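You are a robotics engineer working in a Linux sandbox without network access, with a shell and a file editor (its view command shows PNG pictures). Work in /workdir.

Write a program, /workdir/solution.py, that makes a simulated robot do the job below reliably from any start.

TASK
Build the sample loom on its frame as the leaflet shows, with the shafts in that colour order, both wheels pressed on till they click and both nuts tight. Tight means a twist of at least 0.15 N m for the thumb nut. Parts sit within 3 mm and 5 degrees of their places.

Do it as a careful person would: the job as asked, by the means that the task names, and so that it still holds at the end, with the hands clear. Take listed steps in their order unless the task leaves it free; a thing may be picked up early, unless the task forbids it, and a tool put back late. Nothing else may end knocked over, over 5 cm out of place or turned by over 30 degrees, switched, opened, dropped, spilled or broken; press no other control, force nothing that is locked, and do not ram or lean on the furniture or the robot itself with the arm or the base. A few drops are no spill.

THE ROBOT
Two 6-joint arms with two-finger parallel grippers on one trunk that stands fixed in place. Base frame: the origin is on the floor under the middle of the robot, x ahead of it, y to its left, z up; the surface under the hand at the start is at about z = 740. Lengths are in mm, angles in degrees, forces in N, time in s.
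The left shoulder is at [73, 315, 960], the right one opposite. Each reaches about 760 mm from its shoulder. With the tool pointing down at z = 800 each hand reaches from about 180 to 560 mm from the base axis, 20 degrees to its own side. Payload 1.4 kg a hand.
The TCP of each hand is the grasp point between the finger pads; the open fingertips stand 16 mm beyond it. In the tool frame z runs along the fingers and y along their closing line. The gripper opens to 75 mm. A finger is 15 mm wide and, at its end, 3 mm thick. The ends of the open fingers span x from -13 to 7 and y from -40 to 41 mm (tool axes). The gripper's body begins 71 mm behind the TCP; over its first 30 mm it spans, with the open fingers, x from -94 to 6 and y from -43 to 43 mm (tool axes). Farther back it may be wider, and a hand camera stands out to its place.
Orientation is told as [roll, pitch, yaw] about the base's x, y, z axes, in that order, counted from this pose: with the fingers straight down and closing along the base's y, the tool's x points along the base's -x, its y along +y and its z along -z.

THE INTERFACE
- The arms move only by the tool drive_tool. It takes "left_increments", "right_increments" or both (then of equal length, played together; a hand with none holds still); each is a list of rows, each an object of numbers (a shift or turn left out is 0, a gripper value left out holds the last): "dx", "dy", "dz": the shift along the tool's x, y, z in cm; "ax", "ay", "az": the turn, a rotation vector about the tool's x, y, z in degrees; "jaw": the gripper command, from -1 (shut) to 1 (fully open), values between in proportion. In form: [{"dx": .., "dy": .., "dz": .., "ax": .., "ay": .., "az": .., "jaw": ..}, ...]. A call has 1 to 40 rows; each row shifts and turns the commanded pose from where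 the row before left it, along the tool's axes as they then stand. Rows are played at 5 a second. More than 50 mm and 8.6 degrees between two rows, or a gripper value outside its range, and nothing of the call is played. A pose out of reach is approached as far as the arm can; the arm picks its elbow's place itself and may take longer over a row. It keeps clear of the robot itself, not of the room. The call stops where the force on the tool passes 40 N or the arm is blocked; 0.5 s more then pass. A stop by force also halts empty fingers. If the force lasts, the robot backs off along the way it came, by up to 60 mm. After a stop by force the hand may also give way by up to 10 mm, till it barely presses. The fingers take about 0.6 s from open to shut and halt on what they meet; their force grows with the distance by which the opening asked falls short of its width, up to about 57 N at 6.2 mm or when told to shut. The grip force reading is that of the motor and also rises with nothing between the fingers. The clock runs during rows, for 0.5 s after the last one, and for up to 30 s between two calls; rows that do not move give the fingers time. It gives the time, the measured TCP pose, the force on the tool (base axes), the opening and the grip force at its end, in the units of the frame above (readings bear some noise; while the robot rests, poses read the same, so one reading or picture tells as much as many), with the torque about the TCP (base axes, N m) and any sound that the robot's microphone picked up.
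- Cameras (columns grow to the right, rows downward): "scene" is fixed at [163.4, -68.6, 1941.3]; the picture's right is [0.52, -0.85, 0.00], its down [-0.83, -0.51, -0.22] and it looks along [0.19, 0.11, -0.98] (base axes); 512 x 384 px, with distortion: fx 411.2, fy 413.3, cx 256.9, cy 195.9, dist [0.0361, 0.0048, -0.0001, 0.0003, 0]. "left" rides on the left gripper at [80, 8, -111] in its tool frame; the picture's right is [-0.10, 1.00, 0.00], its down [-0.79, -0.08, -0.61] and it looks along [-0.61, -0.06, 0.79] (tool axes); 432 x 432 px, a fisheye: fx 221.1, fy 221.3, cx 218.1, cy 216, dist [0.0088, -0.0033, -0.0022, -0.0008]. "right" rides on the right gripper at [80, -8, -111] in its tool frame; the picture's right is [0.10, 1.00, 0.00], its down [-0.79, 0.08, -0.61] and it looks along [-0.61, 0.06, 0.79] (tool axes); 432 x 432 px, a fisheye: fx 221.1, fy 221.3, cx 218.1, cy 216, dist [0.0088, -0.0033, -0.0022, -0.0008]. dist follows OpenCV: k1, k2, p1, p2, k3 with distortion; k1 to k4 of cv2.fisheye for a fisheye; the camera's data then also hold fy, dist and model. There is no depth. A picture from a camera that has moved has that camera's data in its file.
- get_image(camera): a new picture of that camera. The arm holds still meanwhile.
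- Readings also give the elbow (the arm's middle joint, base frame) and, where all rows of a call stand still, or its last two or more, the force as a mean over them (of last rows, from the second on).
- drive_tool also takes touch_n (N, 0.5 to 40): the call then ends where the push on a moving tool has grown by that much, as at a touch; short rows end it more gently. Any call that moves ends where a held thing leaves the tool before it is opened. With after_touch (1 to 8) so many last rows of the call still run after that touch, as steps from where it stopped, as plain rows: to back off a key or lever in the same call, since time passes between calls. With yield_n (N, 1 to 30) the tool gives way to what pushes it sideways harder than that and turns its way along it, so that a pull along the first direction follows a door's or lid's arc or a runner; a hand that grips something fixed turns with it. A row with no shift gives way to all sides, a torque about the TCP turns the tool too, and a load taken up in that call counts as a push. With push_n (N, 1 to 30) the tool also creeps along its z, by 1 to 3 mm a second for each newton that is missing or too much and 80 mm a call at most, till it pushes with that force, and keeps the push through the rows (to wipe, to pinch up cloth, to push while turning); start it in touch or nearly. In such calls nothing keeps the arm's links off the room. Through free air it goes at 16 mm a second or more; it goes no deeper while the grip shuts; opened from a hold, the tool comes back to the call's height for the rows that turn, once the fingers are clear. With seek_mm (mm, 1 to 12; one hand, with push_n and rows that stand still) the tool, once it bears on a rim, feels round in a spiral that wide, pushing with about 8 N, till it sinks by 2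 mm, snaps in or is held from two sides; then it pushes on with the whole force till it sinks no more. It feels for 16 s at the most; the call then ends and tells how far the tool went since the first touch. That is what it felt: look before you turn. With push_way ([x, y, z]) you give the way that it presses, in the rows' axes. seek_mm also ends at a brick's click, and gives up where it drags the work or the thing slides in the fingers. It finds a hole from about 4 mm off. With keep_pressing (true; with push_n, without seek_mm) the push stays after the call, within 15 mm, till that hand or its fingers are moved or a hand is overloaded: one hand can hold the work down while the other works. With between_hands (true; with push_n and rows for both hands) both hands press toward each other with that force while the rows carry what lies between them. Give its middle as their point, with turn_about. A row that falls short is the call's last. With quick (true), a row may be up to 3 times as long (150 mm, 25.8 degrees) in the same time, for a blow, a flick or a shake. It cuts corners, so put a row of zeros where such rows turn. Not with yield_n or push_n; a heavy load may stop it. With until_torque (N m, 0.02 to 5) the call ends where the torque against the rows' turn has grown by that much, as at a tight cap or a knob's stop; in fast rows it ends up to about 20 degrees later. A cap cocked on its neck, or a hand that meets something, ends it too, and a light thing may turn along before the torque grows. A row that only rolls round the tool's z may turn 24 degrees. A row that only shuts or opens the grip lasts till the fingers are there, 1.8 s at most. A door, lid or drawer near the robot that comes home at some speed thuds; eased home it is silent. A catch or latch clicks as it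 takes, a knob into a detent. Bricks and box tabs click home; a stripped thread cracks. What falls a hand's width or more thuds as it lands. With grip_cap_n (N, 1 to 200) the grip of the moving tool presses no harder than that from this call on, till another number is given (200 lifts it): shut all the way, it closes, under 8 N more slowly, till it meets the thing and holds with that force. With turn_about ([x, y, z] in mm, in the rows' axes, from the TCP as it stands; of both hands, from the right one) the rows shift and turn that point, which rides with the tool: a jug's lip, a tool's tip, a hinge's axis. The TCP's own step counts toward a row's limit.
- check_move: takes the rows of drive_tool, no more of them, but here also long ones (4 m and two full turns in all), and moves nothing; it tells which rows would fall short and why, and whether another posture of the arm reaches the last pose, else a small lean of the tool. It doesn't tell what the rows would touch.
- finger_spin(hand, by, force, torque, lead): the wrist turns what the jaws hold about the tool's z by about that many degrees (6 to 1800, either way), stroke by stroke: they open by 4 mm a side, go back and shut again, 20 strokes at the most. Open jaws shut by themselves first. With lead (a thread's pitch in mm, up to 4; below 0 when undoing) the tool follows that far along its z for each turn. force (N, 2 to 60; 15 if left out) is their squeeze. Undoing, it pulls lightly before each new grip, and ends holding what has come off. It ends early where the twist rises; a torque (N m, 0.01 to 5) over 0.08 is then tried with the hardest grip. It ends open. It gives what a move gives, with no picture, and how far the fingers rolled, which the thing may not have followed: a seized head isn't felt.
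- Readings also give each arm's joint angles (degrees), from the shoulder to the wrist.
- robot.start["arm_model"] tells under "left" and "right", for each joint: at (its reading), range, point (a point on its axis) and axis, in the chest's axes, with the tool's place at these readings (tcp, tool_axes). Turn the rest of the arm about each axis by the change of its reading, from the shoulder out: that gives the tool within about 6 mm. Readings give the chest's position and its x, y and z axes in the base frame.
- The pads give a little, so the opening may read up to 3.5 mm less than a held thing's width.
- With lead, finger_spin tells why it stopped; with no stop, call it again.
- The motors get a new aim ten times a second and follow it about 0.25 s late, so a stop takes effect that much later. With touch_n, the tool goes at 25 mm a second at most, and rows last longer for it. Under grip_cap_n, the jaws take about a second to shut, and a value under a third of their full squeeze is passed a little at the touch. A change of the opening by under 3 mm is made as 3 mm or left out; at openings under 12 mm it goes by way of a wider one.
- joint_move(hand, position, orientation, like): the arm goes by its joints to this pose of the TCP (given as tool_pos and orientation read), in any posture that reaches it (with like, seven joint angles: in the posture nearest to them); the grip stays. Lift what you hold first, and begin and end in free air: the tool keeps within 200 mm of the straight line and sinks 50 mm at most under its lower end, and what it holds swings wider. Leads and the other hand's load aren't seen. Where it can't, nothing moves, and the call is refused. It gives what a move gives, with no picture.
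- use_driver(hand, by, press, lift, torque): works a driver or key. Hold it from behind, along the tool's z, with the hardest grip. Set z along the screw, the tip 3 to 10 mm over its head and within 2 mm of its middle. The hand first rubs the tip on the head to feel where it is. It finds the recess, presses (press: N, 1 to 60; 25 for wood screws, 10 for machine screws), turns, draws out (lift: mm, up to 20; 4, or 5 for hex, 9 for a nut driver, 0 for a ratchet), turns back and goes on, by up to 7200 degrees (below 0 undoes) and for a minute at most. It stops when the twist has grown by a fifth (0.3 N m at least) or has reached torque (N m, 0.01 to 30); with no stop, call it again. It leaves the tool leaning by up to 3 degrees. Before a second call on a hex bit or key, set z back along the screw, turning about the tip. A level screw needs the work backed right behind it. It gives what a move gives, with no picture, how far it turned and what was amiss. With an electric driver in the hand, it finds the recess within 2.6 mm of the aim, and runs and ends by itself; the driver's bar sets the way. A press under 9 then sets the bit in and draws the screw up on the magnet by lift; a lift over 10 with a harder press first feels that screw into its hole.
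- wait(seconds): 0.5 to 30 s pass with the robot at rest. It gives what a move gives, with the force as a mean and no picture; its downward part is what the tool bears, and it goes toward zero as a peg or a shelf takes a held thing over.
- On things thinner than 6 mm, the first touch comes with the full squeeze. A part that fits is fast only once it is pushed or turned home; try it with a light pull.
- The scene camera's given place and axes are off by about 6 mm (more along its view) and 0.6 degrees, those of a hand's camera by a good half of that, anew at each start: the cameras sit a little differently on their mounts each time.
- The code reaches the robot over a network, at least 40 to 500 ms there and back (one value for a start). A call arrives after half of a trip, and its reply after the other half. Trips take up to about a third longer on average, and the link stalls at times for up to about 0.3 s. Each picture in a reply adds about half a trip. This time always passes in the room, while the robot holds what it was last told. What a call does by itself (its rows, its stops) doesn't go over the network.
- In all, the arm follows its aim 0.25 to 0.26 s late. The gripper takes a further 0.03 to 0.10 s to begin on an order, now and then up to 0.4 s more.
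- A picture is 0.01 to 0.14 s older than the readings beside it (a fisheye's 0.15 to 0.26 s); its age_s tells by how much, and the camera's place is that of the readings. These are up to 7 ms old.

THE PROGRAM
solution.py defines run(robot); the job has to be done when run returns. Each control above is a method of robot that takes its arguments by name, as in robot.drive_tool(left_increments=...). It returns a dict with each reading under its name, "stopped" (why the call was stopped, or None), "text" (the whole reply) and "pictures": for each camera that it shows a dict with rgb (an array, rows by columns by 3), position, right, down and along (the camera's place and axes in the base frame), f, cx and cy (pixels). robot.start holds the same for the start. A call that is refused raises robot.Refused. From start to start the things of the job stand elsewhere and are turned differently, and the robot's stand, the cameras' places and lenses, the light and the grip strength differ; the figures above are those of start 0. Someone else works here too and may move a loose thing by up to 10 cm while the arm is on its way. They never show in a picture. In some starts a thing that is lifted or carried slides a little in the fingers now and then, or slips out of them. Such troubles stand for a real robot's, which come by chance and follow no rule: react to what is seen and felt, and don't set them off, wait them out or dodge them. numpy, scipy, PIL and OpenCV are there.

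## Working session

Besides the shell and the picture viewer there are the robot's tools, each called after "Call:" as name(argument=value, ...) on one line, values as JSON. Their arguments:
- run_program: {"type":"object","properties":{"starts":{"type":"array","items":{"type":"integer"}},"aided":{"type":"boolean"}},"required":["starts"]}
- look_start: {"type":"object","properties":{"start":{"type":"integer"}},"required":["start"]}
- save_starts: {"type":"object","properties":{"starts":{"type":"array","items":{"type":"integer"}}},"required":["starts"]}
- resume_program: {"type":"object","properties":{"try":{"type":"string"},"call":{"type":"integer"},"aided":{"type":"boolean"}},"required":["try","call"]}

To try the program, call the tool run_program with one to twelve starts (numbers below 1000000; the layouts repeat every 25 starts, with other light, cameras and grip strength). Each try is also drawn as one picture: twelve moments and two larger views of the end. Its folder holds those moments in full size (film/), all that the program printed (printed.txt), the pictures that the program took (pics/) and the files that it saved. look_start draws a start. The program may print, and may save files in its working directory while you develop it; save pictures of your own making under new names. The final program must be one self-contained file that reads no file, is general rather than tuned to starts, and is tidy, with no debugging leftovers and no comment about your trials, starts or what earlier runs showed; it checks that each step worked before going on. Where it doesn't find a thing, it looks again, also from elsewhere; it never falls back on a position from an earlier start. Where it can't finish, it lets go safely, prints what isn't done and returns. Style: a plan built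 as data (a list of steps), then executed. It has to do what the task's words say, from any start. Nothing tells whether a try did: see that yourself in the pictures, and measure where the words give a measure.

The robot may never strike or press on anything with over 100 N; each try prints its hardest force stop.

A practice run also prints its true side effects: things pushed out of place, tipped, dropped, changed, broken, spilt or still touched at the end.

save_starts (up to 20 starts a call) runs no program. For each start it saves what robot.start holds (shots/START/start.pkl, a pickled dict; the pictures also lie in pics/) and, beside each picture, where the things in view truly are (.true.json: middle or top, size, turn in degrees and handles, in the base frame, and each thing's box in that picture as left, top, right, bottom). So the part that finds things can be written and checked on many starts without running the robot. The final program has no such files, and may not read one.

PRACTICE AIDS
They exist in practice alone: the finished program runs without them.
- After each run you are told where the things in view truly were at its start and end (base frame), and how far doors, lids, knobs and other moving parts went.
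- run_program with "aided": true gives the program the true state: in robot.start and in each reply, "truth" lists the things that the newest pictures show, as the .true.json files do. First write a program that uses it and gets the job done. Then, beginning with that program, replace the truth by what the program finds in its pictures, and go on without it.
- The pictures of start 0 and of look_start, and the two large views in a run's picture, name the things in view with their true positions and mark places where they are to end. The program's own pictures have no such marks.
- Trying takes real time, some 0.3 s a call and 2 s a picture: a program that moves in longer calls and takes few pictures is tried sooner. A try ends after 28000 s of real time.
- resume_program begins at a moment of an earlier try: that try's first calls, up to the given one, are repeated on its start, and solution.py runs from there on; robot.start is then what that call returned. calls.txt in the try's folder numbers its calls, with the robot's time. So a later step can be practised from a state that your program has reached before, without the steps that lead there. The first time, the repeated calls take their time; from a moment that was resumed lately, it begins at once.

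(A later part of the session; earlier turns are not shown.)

```bash
cd /workdir; cat src/track.py src/hand.py src/search.py
```

```text
from belief import *
import collections

# ---------------------------------------------------------------- correcting the belief from a picture
EDGE_SIGMA, NO_MATCH, SAMPLES_PER_FACT = 0.45, 0.03, 5.0
PICTURE_NOISE = spread(0.12, 0.05)


def soft_match(offsets, suits, now, sigma):
    """The pull (px) of nearby colour steps on each edge sample, and how far it is to be trusted."""
    error = offsets - now[:, None]
    weight = suits * np.exp(-0.5 * (error / sigma[:, None]) ** 2)
    total = weight.sum(1)
    return (weight * error).sum(1) / (total + 1e-9), total / (total + NO_MATCH)


def match_score(offsets, suits, now, sigma):
    return np.log1p((suits * np.exp(-0.5 * ((offsets - now[:, None]) / sigma) ** 2)).sum(1) / (3 * NO_MATCH)).sum()


def settle(rows, base, offsets, suits, z, width):
    """Anneal the unit Gaussian z so that the edges, shifted by base + rows z, lie on colour steps."""
    for k in range(int(np.log(max(width.max(), 1) / EDGE_SIGMA) / 0.35) + 3):
        sigma = np.hypot(EDGE_SIGMA, width * 0.7 ** k)
        pull, trust = soft_match(offsets, suits, base + rows @ z, sigma)
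        weight = trust / sigma ** 2 / SAMPLES_PER_FACT
        information = np.eye(len(z)) + rows.T @ (rows * weight[:, None])
        z = z + np.linalg.solve(information, 1.3 * rows.T @ (weight * pull) - z)
    score = match_score(offsets, suits, base + rows @ z, 0.7) / SAMPLES_PER_FACT - z @ z / 2
    return score, z, information, trust


def promising(rows, base, offsets, suits, reach, rng, count=3):
    """Likely values of z, bred from random draws that are scored against the colour steps."""
    some = rng.permutation(len(rows))[:350]
    grid = np.arange(-reach - 4, reach + 4.1, 0.5)
    draws = rng.normal(size=(2500, rows.shape[1]))
    for sigma, scatter in ((2.5, 0.35), (1.8, 0.2), (1.3, 0.1), (1.0, 0)):
        bumps = suits[some, :, None] * np.exp(-0.5 * ((grid - offsets[some, :, None]) / sigma) ** 2)
        table = np.log1p(bumps.sum(1) / (3 * NO_MATCH))
        cells = np.clip((base[some] + draws @ rows[some].T - grid[0]) * 2 + 0.5, 0, len(grid) - 1).astype(int)
        score = table[np.arange(len(some)), cells].sum(1) * len(rows) / len(some) / SAMPLES_PER_FACT - (draws ** 2).sum(1) / 4
        best = draws[np.argsort(-score)[:40]]
        draws = np.vstack([best, np.repeat(best, 25, 0) + scatter * rng.normal(size=(1000, rows.shape[1]))])
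    picked = [best[0]]
    for z in best:
        if len(picked) < count and min(np.abs(rows @ (z - other)).mean() for other in picked) > 1.0:
            picked.append(z)
    return picked


def edge_biases(picture, edges):
    """Shifts (px) that many edges may share: the outlines of a material look swollen, or light bleeds into dark."""
    own = edges["who"] == edges["body"][:, None]
    outward = (own[:, 0] * 1.0 - own[:, 1]) * np.hypot(0.15, 0.22 * picture.focal[0] / edges["range"])
    material = np.where(own[:, 0], *edges["material"].T)
    return np.c_[outward[:, None] * (material[:, None] == np.unique(material)), 0.15 * np.tanh(3 * edges["step"][:, 0])]


def linearised(belief, picture, camera, scene, wanted):
    """The wanted things' edges, their shifts (px) for each error in the belief and for a unit Gaussian z, and the errors for z."""
    edges = visible_edges(picture, camera.place, [(t.shape, t.place) for t in scene], [scene.index(t) for t in wanted])
    gradient, links = np.zeros((len(edges["body"]), 6 * len(wanted))), []
    for i, thing in enumerate(wanted):
        local, link = thing.relative_to(camera)
        pick = edges["body"] == scene.index(thing)
        gradient[pick, 6 * i:6 * i + 6] = edge_rows(picture, local, edges, pick)
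        links.append(link)
    links = np.vstack(links)
    root = np.linalg.cholesky(links @ belief.cov @ links.T + np.diag(np.tile(PICTURE_NOISE, len(wanted)) ** 2))
    biases = edge_biases(picture, edges)
    gain = np.pad(np.linalg.solve(root, links @ belief.cov).T, ((0, 0), (0, biases.shape[1])))
    return edges, gradient @ links, np.c_[gradient @ root, biases], gain


def boldness(edges):
    """How surely each edge sample should show."""
    strength = (edges["step"] ** 2 * (1, 3, 3)).sum(1)
    return np.maximum(strength / (strength + 0.35 ** 2), 0.15)


Fit = collections.namedtuple("Fit", "seen share each")


def track(belief, picture, camera, scene, wanted, need=0.4):
    """Fit the wanted things to a picture; the belief is kept as it was if less than need of their edges are found."""
    saved, done, rng = belief.save(), np.zeros(len(belief.cov)), np.random.default_rng(0)
    for attempt in range(4):
        edges, shifts, rows, gain = linearised(belief, picture, camera, scene, wanted)
        if len(rows) < 8:
            belief.restore(saved)
            return Fit(0, 0.0, {})
        base = -shifts @ done
        if attempt == 0:
            width = np.linalg.norm(rows, axis=1)
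            reach = int(np.clip(3 * np.percentile(width, 85), 4, 26))
            offsets, suits = edge_candidates(picture, edges, reach, 3 + reach // 6)
            starts = [(np.zeros(rows.shape[1]), np.minimum(width, 4))]
            if reach > 4:
                starts += [(z, np.minimum(width, 1.5)) for z in promising(rows, base, offsets, suits, reach, rng)]
        else:
            offsets, suits = edge_candidates(picture, edges, 5, 3)
            z = np.linalg.solve(np.eye(rows.shape[1]) + 4 * rows.T @ rows, -4 * rows.T @ base)
            starts = [(z, np.full(len(rows), min(1.2, 0.4 * moved)))]
        _, z, information, trust = max((settle(rows, base, offsets, suits, *start) for start in starts), key=lambda fit: fit[0])
        belief.correct(gain @ z - done)
        done, moved = gain @ z, np.percentile(np.abs(base + rows @ z), 90)
        if moved < 1.5:
            break
    found = np.clip(NO_MATCH * trust / (1 - trust) / 0.2, 0, 1)
    seen, hits = (np.bincount(edges["body"], boldness(edges) * weight, len(scene)) for weight in (1, found))
    picture.extra = (*lies_on_edge(picture, edges, base + rows @ z), found, boldness(edges))
    fit = Fit(seen.sum(), hits.sum() / seen.sum(), {thing: Fit(n, k / n, {}) for thing, n, k in zip(scene, seen, hits) if n > 0})
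    if fit.share < need:
        belief.restore(saved)
    else:
        belief.learn(gain, information)
    picture.fits.append((edges, found, base + rows @ z))
    return fit
from track import *
import functools
from scipy.spatial.distance import cdist

# ---------------------------------------------------------------- the shape of the hand (tool axes)
FINGER_SECTIONS = np.array([(16, -9, 5.5, 3), (-12, -33, 5.5, 7.5), (-30, -50, 6.5, 14), (-46, -69, 7.5, 23), (-55, -92, 9, 27), (-72, -92, 9, 27)])


def finger_points(opening, step):
    """Points all over both fingers, from their sections (z, lowest x, highest x, thickness)."""
    points = []
    for z in np.union1d(np.linspace(16, -72, int(88 / step) + 1), [-55]):
        low, high, thick = (np.interp(-z, -FINGER_SECTIONS[:, 0], FINGER_SECTIONS[:, i]) for i in (1, 2, 3))
        points += [(x, y, z) for x in np.linspace(low, high, int((high - low) / step) + 2) for y in (0, thick)]
    one = np.array(points) + Y * opening / 2
    return one, one * (1, -1, 1)


HAND_BALLS = np.array([(x, y, -84, 15) for x in np.linspace(-82, -3, 5) for y in np.linspace(-29, 29, 4)]
                      + [(-44, 0, z, 31) for z in (-112, -132, -152, -175)] + [(x, 0, -126, 11) for x in (-5, 12, 29, 46, 63)]
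                      + [(88, y, -121, 19) for y in both(8)], float)
TABLE = Shape([box("table", (150, 1500), both(1500), (0, TABLE_Z))], 500)
STAND = Shape([box("black", (-200, 161), both(485), (0, 878)), box("black", (-200, 133), both(375), (878, 908)),
               box("black", (-100, 0), both(45), (895, 2000))] + [box("black", (0, 125), (s * 245, s * 355), (895, 1005)) for s in both(1)], 500)


def as_balls(points, radius=0.0):
    return np.c_[points, np.full(len(points), radius)]


def moved_balls(t, balls):
    return np.c_[apply(t, balls[:, :3]), balls[:, 3]]


@functools.lru_cache(maxsize=None)
def hand_balls(opening, step=8):
    return np.vstack([as_balls(np.vstack(finger_points(opening, step))), HAND_BALLS])


LINK_BALLS = {1: as_balls(np.linspace((0, 0, 140), (0, 0, UPPER_ARM), 4), 42), 2: as_balls(np.linspace((30, 0, 50), (215, 0, 60), 6), 38),
              3: np.array([(0, -14, 0, 32), (0, 14, 0, 32), (30, 0, 20, 35), (WRIST, 0, 45, 37), (WRIST, 0, 72, 37)], float)}


def arm_balls(hand, q, opening):
    """Balls (x, y, z, radius) that cover the hand and the links."""
    links = link_poses(hand, q)
    return np.vstack([moved_balls(links[-1], hand_balls(round(opening)))] + [moved_balls(links[k], b) for k, b in LINK_BALLS.items()])


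def clearance(balls, bodies, enough=30.0):
    """The least gap between the balls and the bodies (shape, pose); no more than enough."""
    least = enough
    for shape, place in bodies:
        local = apply(inv(place), balls[:, :3])
        near = np.maximum(shape.bounds[0] - local, local - shape.bounds[1]).max(1) - balls[:, 3] < least
        if near.any():
            least = min(least, (shape.distance(local[near]) - balls[near, 3]).min())
    return least


def gap_between(a, b, enough=30.0):
    """The least gap between two sets of balls; no more than enough."""
    for _ in range(2):
        low, high = (b[:, :3] - b[:, 3:]).min(0) - enough, (b[:, :3] + b[:, 3:]).max(0) + enough
        a, b = b, a[((a[:, :3] + a[:, 3:] > low) & (a[:, :3] - a[:, 3:] < high)).all(1)]
        if not len(b):
            return enough
    return min(enough, (cdist(a[:, :3], b[:, :3]) - a[:, 3:] - b[:, 3]).min())


def outline_mask(picture, outlines, margin=3):
    mask = np.zeros(picture.rgb.shape[:2], np.uint8)
    for points in outlines:
        if (points[:, 2] > 0).any():
            cv2.fillConvexPoly(mask, cv2.convexHull(np.round(picture.project(points[points[:, 2] > 0])).astype(np.int32)), 1)
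    return cv2.dilate(mask, np.ones((2 * margin + 1,) * 2)) > 0


def own_hand_mask(picture, arm):
    palm = np.array([(x, y, z) for x in (-92, 7) for y in np.linspace(-48, 48, 9) for z in (-68, -110)])
    return outline_mask(picture, [apply(inv(arm.camera.value), points) for points in (*finger_points(arm.opening, 15), palm)])


def hands_mask(picture, arm):
    """The pixels in an arm's camera that its own hand and the other arm take up."""
    other, to_camera = arm.other, inv(arm.camera.place)
    fingers = [apply(to_camera @ other.place, points[part]) for points in finger_points(other.opening, 8)
               for part in (points[:, 2] > -17, points[:, 2] < -7)]
    balls = moved_balls(to_camera, arm_balls(other.hand, other.joints, 0))
    outlines = [ball[:3] + ball[3] * unit(np.mgrid[-1:2, -1:2, -1:2].reshape(3, -1).T) for ball in balls[balls[:, 3] > 0]]
    return own_hand_mask(picture, arm) | outline_mask(picture, fingers, 0) | outline_mask(picture, outlines)
from hand import *
import itertools

# ---------------------------------------------------------------- looking for a thing over a wide area
def outline_scores(picture, camera, edges, points, shifts):
    """How well the picture shows these edge samples (at points in the room) when moved by each shift."""
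    pixels = picture.project(apply(inv(camera), points + shifts[:, None]))
    sides = np.stack([picture.sample(picture.coarse, pixels + s * edges["normal"]) for s in both(2.2)], 2)
    step = sides[:, :, 1] - sides[:, :, 0]
    strength = (step * step * (1, 3, 3)).sum(2)
    own = edges["who"] >= 0
    misfit = ((((sides - edges["look"]) / (0.7, 0.16, 0.2)) ** 2).sum(3) * own).sum(2) / np.maximum(own.sum(1), 1)
    in_view = picture.clearance(pixels) > 2
    return (in_view * strength / (strength + 0.25 ** 2) / (1 + (misfit / 4) ** 2)).sum(1) / np.maximum(in_view.sum(1), 0.7 * len(points))


def likely_places(picture, camera, root, group, stances, region):
    """Places for root, with its group, best first, from stances (poses over the origin) shifted within the region (table axes)."""
    found, rng, cell = [], np.random.default_rng(0), 90.0
    kept = root.parent, root.value
    fine = np.stack(np.meshgrid(*[np.arange(-cell / 2, cell / 2, 5.0)] * 2, [0]), -1).reshape(-1, 3)
    for x in np.arange(region[0][0], region[0][1], cell) + cell / 2:
        for y in np.arange(region[1][0], region[1][1], cell) + cell / 2:
            for stance in stances:
                root.parent, root.value = None, shifted(stance, (x, y, 0))
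                bodies = [(t.shape, t.place) for t in group]
                edges = visible_edges(picture, camera, bodies, range(len(group)), 4.0, clip=False)
                some = rng.permutation(len(edges["body"]))[:110]
                if len(some) >= 8:
                    edges = {name: values[some] for name, values in edges.items()}
                    points = np.array([apply(bodies[b][1], p) for b, p in zip(edges["body"], edges["point"])])
                    scores = outline_scores(picture, camera, edges, points, fine)
                    found += [(scores[i], shifted(root.value, fine[i])) for i in np.argsort(-scores)[:6]]
    root.parent, root.value = kept
    corners = []
    for score, place in sorted(found, key=lambda f: -f[0]):
        if all(np.abs(apply(place, root.shape.bounds) - other).max() > 12 for other in corners):
            corners.append(apply(place, root.shape.bounds))
            yield place


def search(belief, picture, camera, scene, table, root, group, stances, region, sigma, need):
    """Put root on the table where the picture shows it best, give or take sigma. Gives the fit if it is good enough, else None."""
    before, parent, best = belief.save(), root.parent, (0, None)
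    others = [(thing.shape, thing.place) for thing in scene if thing not in group and thing.kind not in ("tray", "rack")]
    places = likely_places(picture, inv(table.value) @ camera.place, root, group, stances, region)
    for place in itertools.islice((p for p in places if clearance(as_balls(apply(table.value @ p, root.shape.skin), -4), others) > 0), 6):
        root.put(table, place, sigma, pose(turn=place[:3, :3].T))
        fit = track(belief, picture, camera, scene, group, need)
        share = fit.share * fit.seen / (fit.seen + 3)
        if share > best[0]:
            best = share, belief.save(), fit
        belief.restore(before)
    picture.share = best[0]
    if best[0] < need:
        root.parent = parent
        return None
    belief.restore(best[1])
    return best[2]
```

```bash
cd /workdir; cat src/arm.py src/grasps.py src/steps.py src/main.py
```

```text
from search import *
import re

# ---------------------------------------------------------------- moving an arm
STIFFNESS = np.array([80, 80, 80, 10, 10, 10]) * 1000.0
FRICTION_LAG, LAG_PER_NM = np.array([[0.2, 0.1, 0.6, 0.5, 0.3, 0.3], [0, 0.06, 0, 0.28, 0.3, 0]]) * DEG
WEIGHTS = {"roller": 1.3, "wheel": 0.35, "beam": 0.6, "post": 1.5, "top": 0.9, "nut": 0.4, "arm": 0.35, "reed": 0.5, "cap": 0.8,
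           **dict.fromkeys(KNOBS, 0.5)}


class Trouble(Exception):
    """A move or a check did not come off; the step is to be tried again."""


def steps_between(hand, a, b, mm, degrees):
    """Joint angles from a to b, so spaced that the tool goes at most that far from one to the next."""
    tools = [forward(hand, q) for q in np.linspace(a, b, 5)]
    twists = np.array([offset(s, t) for s, t in zip(tools, tools[1:])])
    count = 4 * max(np.linalg.norm(twists[:, :3], axis=1).max() / mm, np.linalg.norm(twists[:, 3:], axis=1).max() / DEG / degrees)
    return list(np.linspace(a, b, int(count) + 2)[1:])


class Arm(ArmModel):
    """Commands are kept as joint angles, since that is where friction and sag act."""

    def __init__(self, belief, robot, hand, sounds):
        super().__init__(belief, hand)
        self.robot, self.other, self.load, self.grasp, self.lens = robot, None, None, None, None
        self.known_command, self.trim, self.reply, self.sounds = None, np.zeros(6), robot.start, sounds
        self.take_reading(robot.start)

    def call(self, control, **arguments):
        try:
            reply = getattr(self.robot, control)(**arguments)
        except self.robot.Refused as refusal:
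            raise Trouble(f"the robot refused: {refusal}") from refusal
        self.sounds += re.findall(r"\w+", " ".join(re.findall("heard:(.*)", reply["text"])))
        for arm in (self, self.other) if control != "get_image" else ():
            arm.reply = reply
            arm.take_reading(reply)
        return reply

    def jump(self, q):
        """Go to joint angles by the robot's own joint move, which also makes the command known."""
        tool = forward(self.hand, q)
        turn = Rotation.from_matrix(tool[:3, :3] @ POINTING_DOWN).as_euler("xyz", degrees=True)
        self.call("joint_move", hand=self.hand, position=tool[:3, 3].tolist(), orientation=turn.tolist(),
                  like=np.insert(q / DEG, 2, 0).tolist())
        self.known_command = q

    @property
    def command(self):
        """The joint angles last commanded; after a stop they are made known again by a joint move on the spot."""
        if self.known_command is None:
            self.jump(np.clip(self.q + self.sag(self.joints), JOINT_MIN + 0.3 * DEG, JOINT_MAX - 0.3 * DEG))
        return self.known_command

    def play(self, path, opening=None, **options):
        """Command these joint angles, one to a row."""
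        for start in range(0, len(path), 40):
            tools = [forward(self.hand, q) for q in [self.command, *path[start:start + 40]]]
            jaw = {} if opening is None else {"jaw": min(opening / 37.5 - 1, 1.0)}
            rows = [dict(zip(("dx", "dy", "dz", "ax", "ay", "az"), (offset(a, b) / spread(10, 1)).tolist()), **jaw)
                    for a, b in zip(tools, tools[1:])]
            reply = self.call("drive_tool", **{self.hand + "_increments": rows}, **options)
            self.known_command = path[start:start + 40][-1]
            if reply["stopped"] or "out of reach" in reply["text"]:
                self.known_command = None
                raise Trouble(f"the {self.hand} arm was stopped: {reply['stopped'] or 'out of reach'}")

    def set_jaws(self, opening, **options):
        self.play([self.command] * 2, opening, **options)

    def strain(self, joints, point, force, torque=0.0):
        """How far the joints are to be commanded beyond where they stand to put a force and a torque (N mm) on a point (tool axes)."""
        turn = forward(self.hand, joints)[:3, :3]
        return jacobian(self.hand, joints).T @ np.r_[force, np.cross(turn @ point, force) + torque] / STIFFNESS

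    def softness(self, point, way):
        """How far (mm) a point (tool axes) gives way to each newton along a direction."""
        return self.strain(self.joints, point, way) ** 2 @ STIFFNESS

    def sag(self, joints):
        if self.load is None:
            return np.zeros(6)
        return self.strain(joints, apply(self.load.value, self.load.shape.skin.mean(0)), Z * WEIGHTS[self.load.kind])

    def aim(self, joints):
        """The command that would hold these true joint angles if there were no friction."""
        return self.reading_at(joints) + self.sag(joints)

    def lag(self):
        return FRICTION_LAG + LAG_PER_NM * np.abs(self.burden(self.q))

    def relax(self):
        self.follow([self.q + self.sag(self.joints)])

    def travel(self, legs, opening=None):
        """Pass along legs of joint angles, the faster the more room there is; go back from what holds the arm up."""
        self.trim = np.zeros(6)
        for corners, room in legs:
            corners = [self.joints, *corners]
            lead = self.lag() * np.tanh((corners[-1] - corners[0]) / DEG)
            aims = [self.aim(q) for q in corners]
            path = [q for a, b in zip(aims, aims[1:]) for q in steps_between(self.hand, a, b, 1.4 * room, room / 3.6)]
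            self.follow([q + lead for q in aims[:1] + path], opening=opening)
            if (np.abs(self.joints - corners[-1]) > 5 * DEG).any():
                self.follow(path[::-1] + aims[:1])
                raise Trouble(f"something held up the {self.hand} arm")

    def line(self, start, end, mm):
        """Commands along the straight line from one tool pose to another."""
        twist = offset(start, end)
        count = int(max(np.linalg.norm(twist[:3]) / mm, np.linalg.norm(twist[3:]) / DEG / (mm / 2.5))) + 1
        return np.array([self.aim(q) for q in self.reach([nudged(start, twist * part) for part in np.linspace(0, 1, count + 1)])])

    def reach(self, tools):
        joints, margin = self.solve(np.array(tools))
        if margin[-1] < 0.3 or margin.min() < -1.5:
            raise Trouble(f"a move is out of the {self.hand} arm's reach")
        return joints

    def follow(self, path, **options):
        self.play(steps_between(self.hand, self.command, path[0], 10, 4)[:-1] + list(path), **options)

    def glide(self, tool, mm=6.0, opening=None):
        """Go straight to a tool pose, leading each joint by its friction."""
        path = self.line(self.place, tool, mm)
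        heading = np.tanh(np.diff(path, axis=0) * len(path) / (0.3 * DEG))
        self.follow(path[1:] + self.lag() * heading, opening=opening)

    def stroke(self, start, end, learn=0.0):
        """Run from one tool pose to another with every joint sliding, which lands far more exactly than creeping does.

        In free air, a share (learn) of the miss is kept to trim the next stroke."""
        path, lag = self.line(start, end, 2.5), self.lag()
        heading = np.where(path[-1] > path[0], 1, -1)
        run_up = heading * np.maximum(2 * lag + 0.4 * DEG - np.abs(path[min(6, len(path) - 1)] - path[0]), 0)
        ramp = np.clip(1 - np.arange(-1, len(path)) / 6, 0, 1)[:, None]
        self.follow(np.vstack([path[:1], path]) + lag * heading + self.trim - run_up * ramp)
        self.trim = self.trim + learn * (path[-1] - self.aim(self.joints))

    def miss(self, tool):
        twist = offset(self.place, tool)
        return np.linalg.norm(twist[:3]) + 60 * np.linalg.norm(twist[3:])
from arm import *

# ---------------------------------------------------------------- ways to take hold of each kind of part
# tool: its pose on the part; depth: how far the part reaches between the fingers; back: the way out (tool axes).
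Grasp = collections.namedtuple("Grasp", "tool width cost family depth back", defaults=[-Z])


def sash_sites(height):
    return ([((0, y, height - 7), X, 8, abs(y) / 90) for y in (0, -45, 45, -75, 75, -100, 100)]
            + [((0, y, 50), X, 8, 2.0) for y in both(102)])


# Where the pads may meet a part: point, closing direction, width there, and how poor a hold that is.
SITES = {
    "roller": [((0, y, 0), X, 30, abs(y) / 40) for y in (0, -60, 60)],
    "wheel": [((0, y, 0), X, 48, abs(y) / 6) for y in (0, -3, 3)] + [((0, 0, 14), Y, 18, 0.3)],
    "beam": [((0, y, 9), axis, width, abs(y) / 50) for y in (0, -45, 45, -90, 90) for axis, width in ((X, 22), (Z, 18))],
    "post": [((x, 0, z), Y, 24, abs(x) / 40 + (130 - z) / 80) for x in (0, -34, 34) for z in (130, 90, 55, 20)],
    "top": [((x, y, 6), Y, 39, 0.5 + abs(x) / 50) for x in (0, -25, 25) for y in both(108.5)]
    + [((x, y, 6), axis, width, 0.7 + abs(y) / 60) for x in both(44.5) for y in (0, -65, 65) for axis, width in ((X, 13), (Z, 12))]
    + [((x, y, 6), Z, 12, 1.5) for x in both(30) for y in both(112)],
    "arm": [((0, 0, z), axis, width, (82 - z) / 50) for z in (82, 50, 15) for axis, width in ((X, 26), (Y, 24))],
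    "reed": sash_sites(93),
    "rack": [((x, y, 27), Y, 20, 0.0) for x in (105, 150) for y in both(90)],
    "cap": [((0, y, 27), X, 14, abs(y) / 50) for y in (0, -25, 25)]
    + [((0, y, 9), axis, width, abs(y) / 50) for y in (-60, 60, -95, 95) for axis, width in ((X, 24), (Z, 18))],
    **{colour: sash_sites(100) + [((0, y, 176), X, 13, 0.4), ((0, y, 176), Y, 24, 0.4), ((0, y, 140), X, 8, 0.6)]
       for colour, y in KNOBS.items()}}
BITES = {3: 1.2, 6: 0.5, 11: 0.2, 17: 0.0}
ROUND_ABOUT = {"roller": Y, "wheel": Y, "nut": Z}
REVERSIBLE = "beam", "top", "cap", "reed"


def pinches():
    """Jaws across a wheel and the rail behind it. The inner finger is beside the roller; a slant brings the outer one to the hub."""
    found = []
    places = (22.3, 5, 0), (17.3, 27.8, 0.6), (-2, 32.2, 0.3)
    for (x, z, cost), s, (slant, poor) in itertools.product(places, both(1), ((16, 0), (21, 0.5), (10, 1.5))):
        tool = pose((0, 13, 0), np.diag([-s, s, -1.0])) @ pose((-x, 0, -z))
        outward = unit(apply(tool, (min(x, 5.5), 0, min(z, 16))) * (1, 0, 1))
        about = pose(16 * outward + 35 * Y)
        tool = about @ pose(turn=rot(np.cross(Y, outward) * slant * DEG)) @ inv(about) @ tool
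        found.append(Grasp(tool, 44 + 0.45 * slant, cost + poor, (s, x, slant), 20))
    return found


def symmetries(kind):
    """The turns that leave a part the same, each with a cost."""
    if kind in ROUND_ABOUT:
        return [(pose(turn=rot(ROUND_ABOUT[kind] * a * DEG)), 0.0) for a in range(0, 360, 15)]
    return [(np.eye(4), 0.0)] + [(yawed(0, 0, 0, 180), 0.3)] * (kind in REVERSIBLE)


def nut_grasps():
    """From above, at any lean, with the fingertips level with the underside of its disc; slanting jaws and short bites cost more."""
    found = []
    for lean, slant, bite in itertools.product(range(-60, 61, 4), (0, -11, 11, -22, 22), (7, 4, 1)):
        tool = pose(turn=rot(X * slant * DEG) @ rot(-Y * lean * DEG) @ POINTING_DOWN)
        tips = apply(tool, [(x, y, 16) for x in (-9, 5.5) for y in both(15)])
        ahead = tips[:, 0].max() - bite - 2 if lean >= 0 else tips[:, 0].min() + bite + 2
        tool = shifted(tool, (-ahead, -tips[:, 1].mean(), 6.5 - apply(tool, np.vstack(finger_points(36, 8)))[:, 2].min()))
        found.append(Grasp(tool, 28, abs(lean) / 60 + (slant / 11) ** 2 + (7 - bite) ** 2 / 30, (lean // 12, slant), 15, tool[2, :3]))
    return sorted(found, key=lambda grasp: grasp.cost)


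@functools.lru_cache(maxsize=None)
def grasps_on(kind, shape):
    """Tool poses in the part's axes at which only the pads touch it, best first. A family differs only in its bite."""
    if kind == "nut":
        return nut_grasps()
    found, body = [], [(shape, np.eye(4))]
    ways = itertools.product(SITES[kind], (1,) if kind in ROUND_ABOUT else both(1), np.arange(0, 360, 10) * DEG)
    for family, ((point, closing, width, cost), sign, angle) in enumerate(ways):
        along = X if closing @ Z else -Z
        for bite, poor in BITES.items():
            tool = pose(point, np.c_[np.cross(sign * closing, along), sign * closing, along] @ rot(Y * angle)) @ pose((2.5, 0, bite - 16))
            if clearance(moved_balls(tool, hand_balls(width + 6)), body, 3) > 2.4 and clearance(moved_balls(tool, HAND_BALLS), body, 9) > 8:
                depth = next(d for d in range(5, 300, 5) if clearance(moved_balls(tool @ pose(-Z * d), hand_balls(0)), body, 1) > 0)
                found.append(Grasp(tool, width, cost + poor + max(depth - 30, 0) / 25, family, depth))
    return sorted((grasp for grasp in found if grasp.depth <= 65), key=lambda grasp: grasp.cost)
from bench import *

# ---------------------------------------------------------------- the leaflet, as data
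# part: what to fit; seat: its pose on the frame; way: the direction in which it goes home; depth: how far it goes in;
# mates: points on the part and what each of them enters; finish: what makes it fast.
Step = collections.namedtuple("Step", "part seat way depth mates finish", defaults=[None])
SIDES = {"left": SIDE_Y, "right": -SIDE_Y}
CASTLE_TOP = RAIL_TOP + POST_HEIGHT


def upright(name, x, tenon):
    return [Step(f"{side} {name}", yawed(x, y, RAIL_TOP, 180 * (y < 0)), -Z, TENON, [((t, 0, -TENON), "frame") for t in both(tenon)])
            for side, y in SIDES.items()]


def across(name, x, z, depth, reach, support):
    return Step(name, yawed(x, 0, z), -Z, depth,
                [((0, np.sign(y) * reach, 0), f"{side} {support}" if support else "frame") for side, y in SIDES.items()])


PLAN = [
    *[across(f"{end} roller", x, AXLE_HEIGHT, 31, 110, None) for end, x in ROLLER_X.items()],
    *[Step(f"{end} wheel", yawed(x, -136, AXLE_HEIGHT), Y, 14, [((0, 9, 0), f"{end} roller")], "press") for end, x in ROLLER_X.items()],
    *[across(f"{end} beam", BEAM_X[end], CORNER_TOP, 15, SIDE_Y, None) for end in ("back", "front")],
    *upright("post", POST_X, 25),
    *[across(f"{colour} shaft", POST_X + GROOVES[colour], RAIL_TOP, POST_HEIGHT, 106, "post") for colour in ("blue", "green", "yellow", "red")],
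    across("castle top", POST_X, CASTLE_TOP, 24, SIDE_Y, "post"),
    *[Step(f"{side} nut", yawed(POST_X, y, CASTLE_TOP + 12), -Z, 12, [((0, 0, 0), f"{side} post")], "screw")
      for side, y in reversed(SIDES.items())],
    *upright("beater arm", ARM_X, 7),
    across("reed", ARM_X, RAIL_TOP, ARM_HEIGHT, 106, "beater arm"),
    across("beater cap", ARM_X, RAIL_TOP + ARM_HEIGHT, 13, 117, "beater arm")]
SEATS = {step.part: step.seat for step in PLAN}
from build import *


def run(robot):
    builder, undone = Builder(robot), {step.part: "not begun" for step in PLAN}

    def work_through(steps):
        for step in steps:
            if all(mate == "frame" or builder.parts[mate] in builder.placed for _, mate in step.mates):
                undone[step.part] = builder.carry_out(step)

    try:
        builder.survey()
        work_through(PLAN)
        amiss = builder.review()
        work_through([step for step in PLAN if undone[step.part] or step in amiss])
    except Trouble as trouble:
        print("Stopped:", trouble)
    builder.stand_clear()
    for part, reason in undone.items():
        if reason:
            print(f"Not done: {part} ({reason})")
    if not any(undone.values()):
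        print("The loom is built.")
```

```bash
cd /workdir; cat src/plan.py
```

```text
from grasps import *

# ---------------------------------------------------------------- choosing holds, meeting places and routes
BACK_OFF, LIFT, JAW_ROOM, RELEASE_ROOM, PASS_COST = 50.0, 45.0, 16.0, 6.5, 5.0
Hold = collections.namedtuple("Hold", "cost arm grasp")


def backed(tool, distance=BACK_OFF, back=-Z):
    """Tool poses drawn back along a way in their own axes."""
    out = tool.copy()
    out[..., :3, 3] += distance * (tool[..., :3, :3] * back[..., None, :]).sum(-1)
    return out


def balls_of(arm, q=None, opening=None):
    """Balls that cover an arm and what it holds, at joint angles q."""
    q = arm.joints if q is None else q
    balls = arm_balls(arm.hand, q, arm.opening if opening is None else opening)
    if arm.load is None:
        return balls
    return np.vstack([balls, as_balls(apply(forward(arm.hand, q) @ arm.load.value, arm.load.shape.skin), 1.0)])


def picking_stops(tool, back):
    """The poses that a hand goes through to take a part, each with the room left between part and jaws."""
    return [(tool, JAW_ROOM), (backed(tool, BACK_OFF, back), JAW_ROOM), (shifted(tool, Z * LIFT), 0)]


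def placing_stops(hover, turns, tool, back):
    """The same for fitting a part from where it hovers, and turning it there."""
    return [(turn @ tool, RELEASE_ROOM) for turn in [np.eye(4), *turns]] + [
        (shifted(tool, hover), 0), (shifted(tool, hover / 2), 0), (backed(tool, 35, back), RELEASE_ROOM)]


class Access:
    """How well an arm can use each grasp on a part at some place. Reach is worked out at once, room when asked for.

    effort adds a cost for the joint angles at the first stop; spare scales the margins that are asked for."""

    def __init__(self, arm, kind, place, grasps, stops, bodies, effort=None, spare=1.0):
        self.arm, self.grasps, self.bodies, self.effort, self.least, self.known = arm, grasps, bodies, effort, 1.8 * spare ** 2, {}
        self.turns, extra = map(np.array, zip(*symmetries(kind)))
        tools, self.rooms = zip(*stops(place @ self.turns @ np.array([grasp.tool for grasp in grasps])[:, None],
                                       np.array([grasp.back for grasp in grasps])[:, None]))
        self.joints, margin = arm.solve(np.stack(tools, 2))
        self.strain = np.where(margin.min(2) > 3 * spare, 12 / np.maximum(margin.min(2), 1) + extra, np.inf)
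        self.bound = self.strain.min(1)

    def best(self, number):
        """The least cost of a grasp over the part's symmetries (infinite if there is no room), and that symmetry."""
        if number not in self.known:
            best = np.inf, None
            for k in np.argsort(self.strain[number]):
                if self.strain[number, k] >= best[0] - 0.2:
                    break
                cost, gap = self.strain[number, k] + (self.effort(self.joints[number, k, 0]) if self.effort else 0), 10.0
                for q, room in zip(self.joints[number, k], self.rooms):
                    if gap > self.least and cost + 4 / gap - 0.4 < best[0]:
                        gap = clearance(arm_balls(self.arm.hand, q, min(self.grasps[number].width + room, 75)), self.bodies, gap)
                if gap > self.least and cost + 4 / gap - 0.4 < best[0]:
                    best = cost + 4 / gap - 0.4, self.turns[k]
            self.known[number] = best
        return self.known[number]

    def hold(self, number, weight):
        """The hold by a grasp, with the part's symmetry worked in."""
        (cost, turn), grasp = self.best(number), self.grasps[number]
        return Hold(cost + weight * grasp.cost, self.arm, grasp._replace(tool=turn @ grasp.tool))

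    def holds(self, weight):
        """The best hold of each family."""
        found = {}
        for number, grasp in enumerate(self.grasps):
            if grasp.family not in found and np.isfinite(self.bound[number]) and np.isfinite(self.best(number)[0]):
                found[grasp.family] = self.hold(number, weight)
        return list(found.values())


def direct_hold(picking, placing):
    """The best hold with which one arm can both take a part and fit it, in a list; an empty list if there is none."""
    bounds, found = picking.bound + placing.bound + 3 * np.array([grasp.cost for grasp in picking.grasps]), []
    for number in np.argsort(bounds):
        if bounds[number] >= (found[0].cost if found else np.inf):
            break
        if np.isfinite(placing.best(number)[0]) and np.isfinite(picking.best(number)[0]):
            hold = picking.hold(number, 3)
            found = [min(found + [hold._replace(cost=hold.cost + placing.best(number)[0])], key=lambda h: h.cost)]
    return found


def hands_fit(a, b):
    """Whether two hands can hold one part by these grasps, and come and go."""
    for step, distances in ((40, [0]), (13, (0, 30))):
        swept = [np.vstack([moved_balls(backed(g.tool, d), hand_balls(min(g.width + JAW_ROOM, 75), step)) for d in distances]) for g in (a, b)]
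        if gap_between(*swept, 12) < 11:
            return False
    return True


MEETING_TURNS = Rotation.random(1500, random_state=0).as_matrix()
MEETING_SPOTS = np.random.default_rng(0).uniform((260, -90, 960), (470, 90, 1160), (1500, 3))


def meeting_place(giver, taker, shape, bodies):
    """A pose in free air for a part at which both holds are within easy reach, or None."""
    places = np.tile(np.eye(4), (len(MEETING_TURNS), 1, 1))
    places[:, :3, :3] = MEETING_TURNS
    places[:, :3, 3] = MEETING_SPOTS - MEETING_TURNS @ (giver.grasp.tool[:3, 3] + taker.grasp.tool[:3, 3]) / 2
    joints, margins = zip(*(hold.arm.solve(backed(places @ hold.grasp.tool, d)) for hold in (giver, taker) for d in (0, BACK_OFF)))
    margin = np.min(margins, 0)
    for k in np.argsort(-margin)[:min(12, (margin > 8).sum())]:
        a, a_back, b, b_back = (arm_balls(hold.arm.hand, q[k], hold.grasp.width) for hold, q in zip((giver, giver, taker, taker), joints))
        if clearance(np.vstack([a, a_back, b, b_back, as_balls(apply(places[k], shape.skin))]), bodies) > 25 and (
                min(gap_between(a, b), gap_between(a_back, b), gap_between(a, b_back)) > 11):
            return places[k]
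    return None


def relay(part, firsts, lasts, bodies):
    """The cheapest chain of holds found from one of firsts to one of lasts, passed from hand to hand up to three times."""
    turns = [turn for turn, _ in symmetries(part.kind)[::2 if part.kind in ROUND_ABOUT else 1]]

    def turned(holds):
        return [hold._replace(grasp=hold.grasp._replace(tool=turn @ hold.grasp.tool)) for hold in holds for turn in turns]

    def passes(chains, holds, scatter):
        """Longer chains, cheap ones first."""
        costs = np.add.outer([sum(h.cost for h in chain) for chain in chains], [h.cost for h in holds])
        costs += scatter * np.random.default_rng(0).uniform(size=costs.shape)
        costs[np.equal.outer([chain[-1].arm.hand for chain in chains], [h.arm.hand for h in holds])] = np.inf
        tried = 0
        for i, j in zip(*np.unravel_index(np.argsort(costs, None)[:min(5000, np.isfinite(costs).sum())], costs.shape)):
            if tried < 150 and hands_fit(chains[i][-1].grasp, holds[j].grasp):
                tried += 1
                if meeting_place(chains[i][-1], holds[j], part.shape, bodies) is not None:
                    yield chains[i] + [holds[j]]

    chains, lasts = [[hold] for hold in firsts], turned(lasts)
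    for _ in range(3 if firsts and lasts else 0):
        found = [chain for scatter in (0.3, 6) for chain in itertools.islice(passes(chains, lasts, scatter), 1)]
        if found:
            return min(found, key=lambda chain: sum(h.cost for h in chain))
        between = [Hold(grasp.cost, arm, grasp) for grasp in grasps_on(part.kind, part.shape) for arm in (firsts[0].arm, firsts[0].arm.other)]
        chains = list(itertools.islice(passes(chains, turned(between), 4), 40))
        if not chains:
            break
    return []


class Router:
    """Finds a free way for an arm, as legs: each a list of joint angles and the room (mm) kept along it."""
    ROOMY = 27.0

    def __init__(self, arm, bodies, opening, rng):
        self.arm, self.bodies, self.opening, self.rng, self.other = arm, bodies, opening, rng, balls_of(arm.other)
        self.ends, self.wish = [], self.ROOMY

    def gaps(self, q):
        """The room to each body, to the other arm, and above whatever may lie about on the table."""
        balls = balls_of(self.arm, q, self.opening)
        return np.array([*(clearance(balls, [body]) for body in self.bodies), gap_between(balls, self.other),
                         (balls[:, 2] - balls[:, 3]).min() - TABLE_Z - 30]).clip(None, 30)

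    def free(self, q):
        """Whether there is the room wished for; less will do near an end that has less."""
        position = forward(self.arm.hand, q)[:3, 3]
        needed = [gaps - 1.5 + self.wish / 120 * max(np.linalg.norm(position - end) - 25, 0) for end, gaps in self.ends]
        return (self.gaps(q) >= np.min(needed, 0).clip(None, self.wish)).all()

    def advance(self, a, b):
        """The free part of the line from a to b, as steps."""
        return list(itertools.takewhile(self.free, steps_between(self.arm.hand, a, b, 14, 3.5)))

    def joined(self, a, b):
        steps = steps_between(self.arm.hand, a, b, 14, 3.5)
        return all(self.free(steps[i]) for i in self.rng.permutation(len(steps)))

    def escape(self, q):
        """Joint angles along a straight line from a tight spot to a roomier one."""
        tool, least = forward(self.arm.hand, q), (self.gaps(q) - 1.5).clip(None, 12)
        best = -10 * min(self.gaps(q).min(), self.ROOMY), [q]
        for way in unit(np.array([Z, Z - tool[:3, 2], -tool[:3, 2], Z - 0.5 * X, Z - X])):
            path = [q]
            for distance in range(12, 220, 12):
                step, margin = self.arm.solve(shifted(tool, way * distance))
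                gaps = self.gaps(step)
                if margin < 2.5 or (gaps < least).any() or distance - 10 * self.ROOMY > best[0]:
                    break
                path = path + [step]
                best = min(best, (distance - 10 * min(gaps.min(), self.ROOMY), path), key=lambda option: option[0])
        return best[1]

    def sample(self, a, b):
        """Joint angles somewhere near the line from a to b, mostly higher up."""
        while True:
            size = self.rng.uniform(0.15, 1)
            tool = forward(self.arm.hand, a + self.rng.choice([0, 1, self.rng.uniform()]) * (b - a) + self.rng.normal(size=6) * size * 0.4)
            q, margin = self.arm.solve(shifted(tool, self.rng.normal((0, 0, 130), 70) * size))
            if margin > 5:
                return q

    def connect(self, a, b, tries):
        """Corners from a to b, by trees grown from both; None if they do not meet."""
        trees = [[a]], [[b]]

        def nearest(tree, q):
            return min(tree, key=lambda way: (way[-1] - q) ** 2 @ (4, 4, 3, 1.5, 1, 1))

        for k in range(tries):
            target = self.sample(a, b) if k else b
            way = nearest(trees[k % 2], target)
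            steps = self.advance(way[-1], target)
            if steps:
                trees[k % 2].append(way + [steps[-1] if k == 0 else steps[len(steps) * 3 // 4]])
                way = trees[k % 2][-1]
                other = nearest(trees[1 - k % 2], way[-1])
                if self.joined(way[-1], other[-1]):
                    return self.shortened(other + way[::-1] if k % 2 else way + other[::-1])
        return None

    def shortened(self, corners):
        for k in range(len(corners) - 2, 0, -1):
            if self.joined(corners[k - 1], corners[k + 1]):
                del corners[k]
        for k in [*range(1, len(corners) - 1)] * 2:
            nearer = (corners[k - 1] + 2 * corners[k] + corners[k + 1]) / 4
            if self.joined(corners[k - 1], nearer) and self.joined(nearer, corners[k + 1]):
                corners[k] = nearer
        return corners

    def legs(self, goal):
        start = self.arm.joints
        self.ends = [(forward(self.arm.hand, q)[:3, 3], self.gaps(q)) for q in (start, goal)]
        if self.joined(start, goal):
            return [([goal], self.wish)]
        out, back = self.escape(start), self.escape(goal)
        self.ends = [(forward(self.arm.hand, q)[:3, 3], self.gaps(q)) for q in (out[-1], back[-1])]
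        for self.wish, tries in ((self.ROOMY, 150), (19, 200), (13, 400)):
            corners = self.connect(out[-1], back[-1], tries)
            if corners:
                legs = [(out[1:], 9), *(([q], self.wish) for q in corners[1:]), (back[-2::-1], 9)]
                return [leg for leg in legs if leg[0]]
        raise Trouble(f"found no free way for the {self.arm.hand} arm")
```

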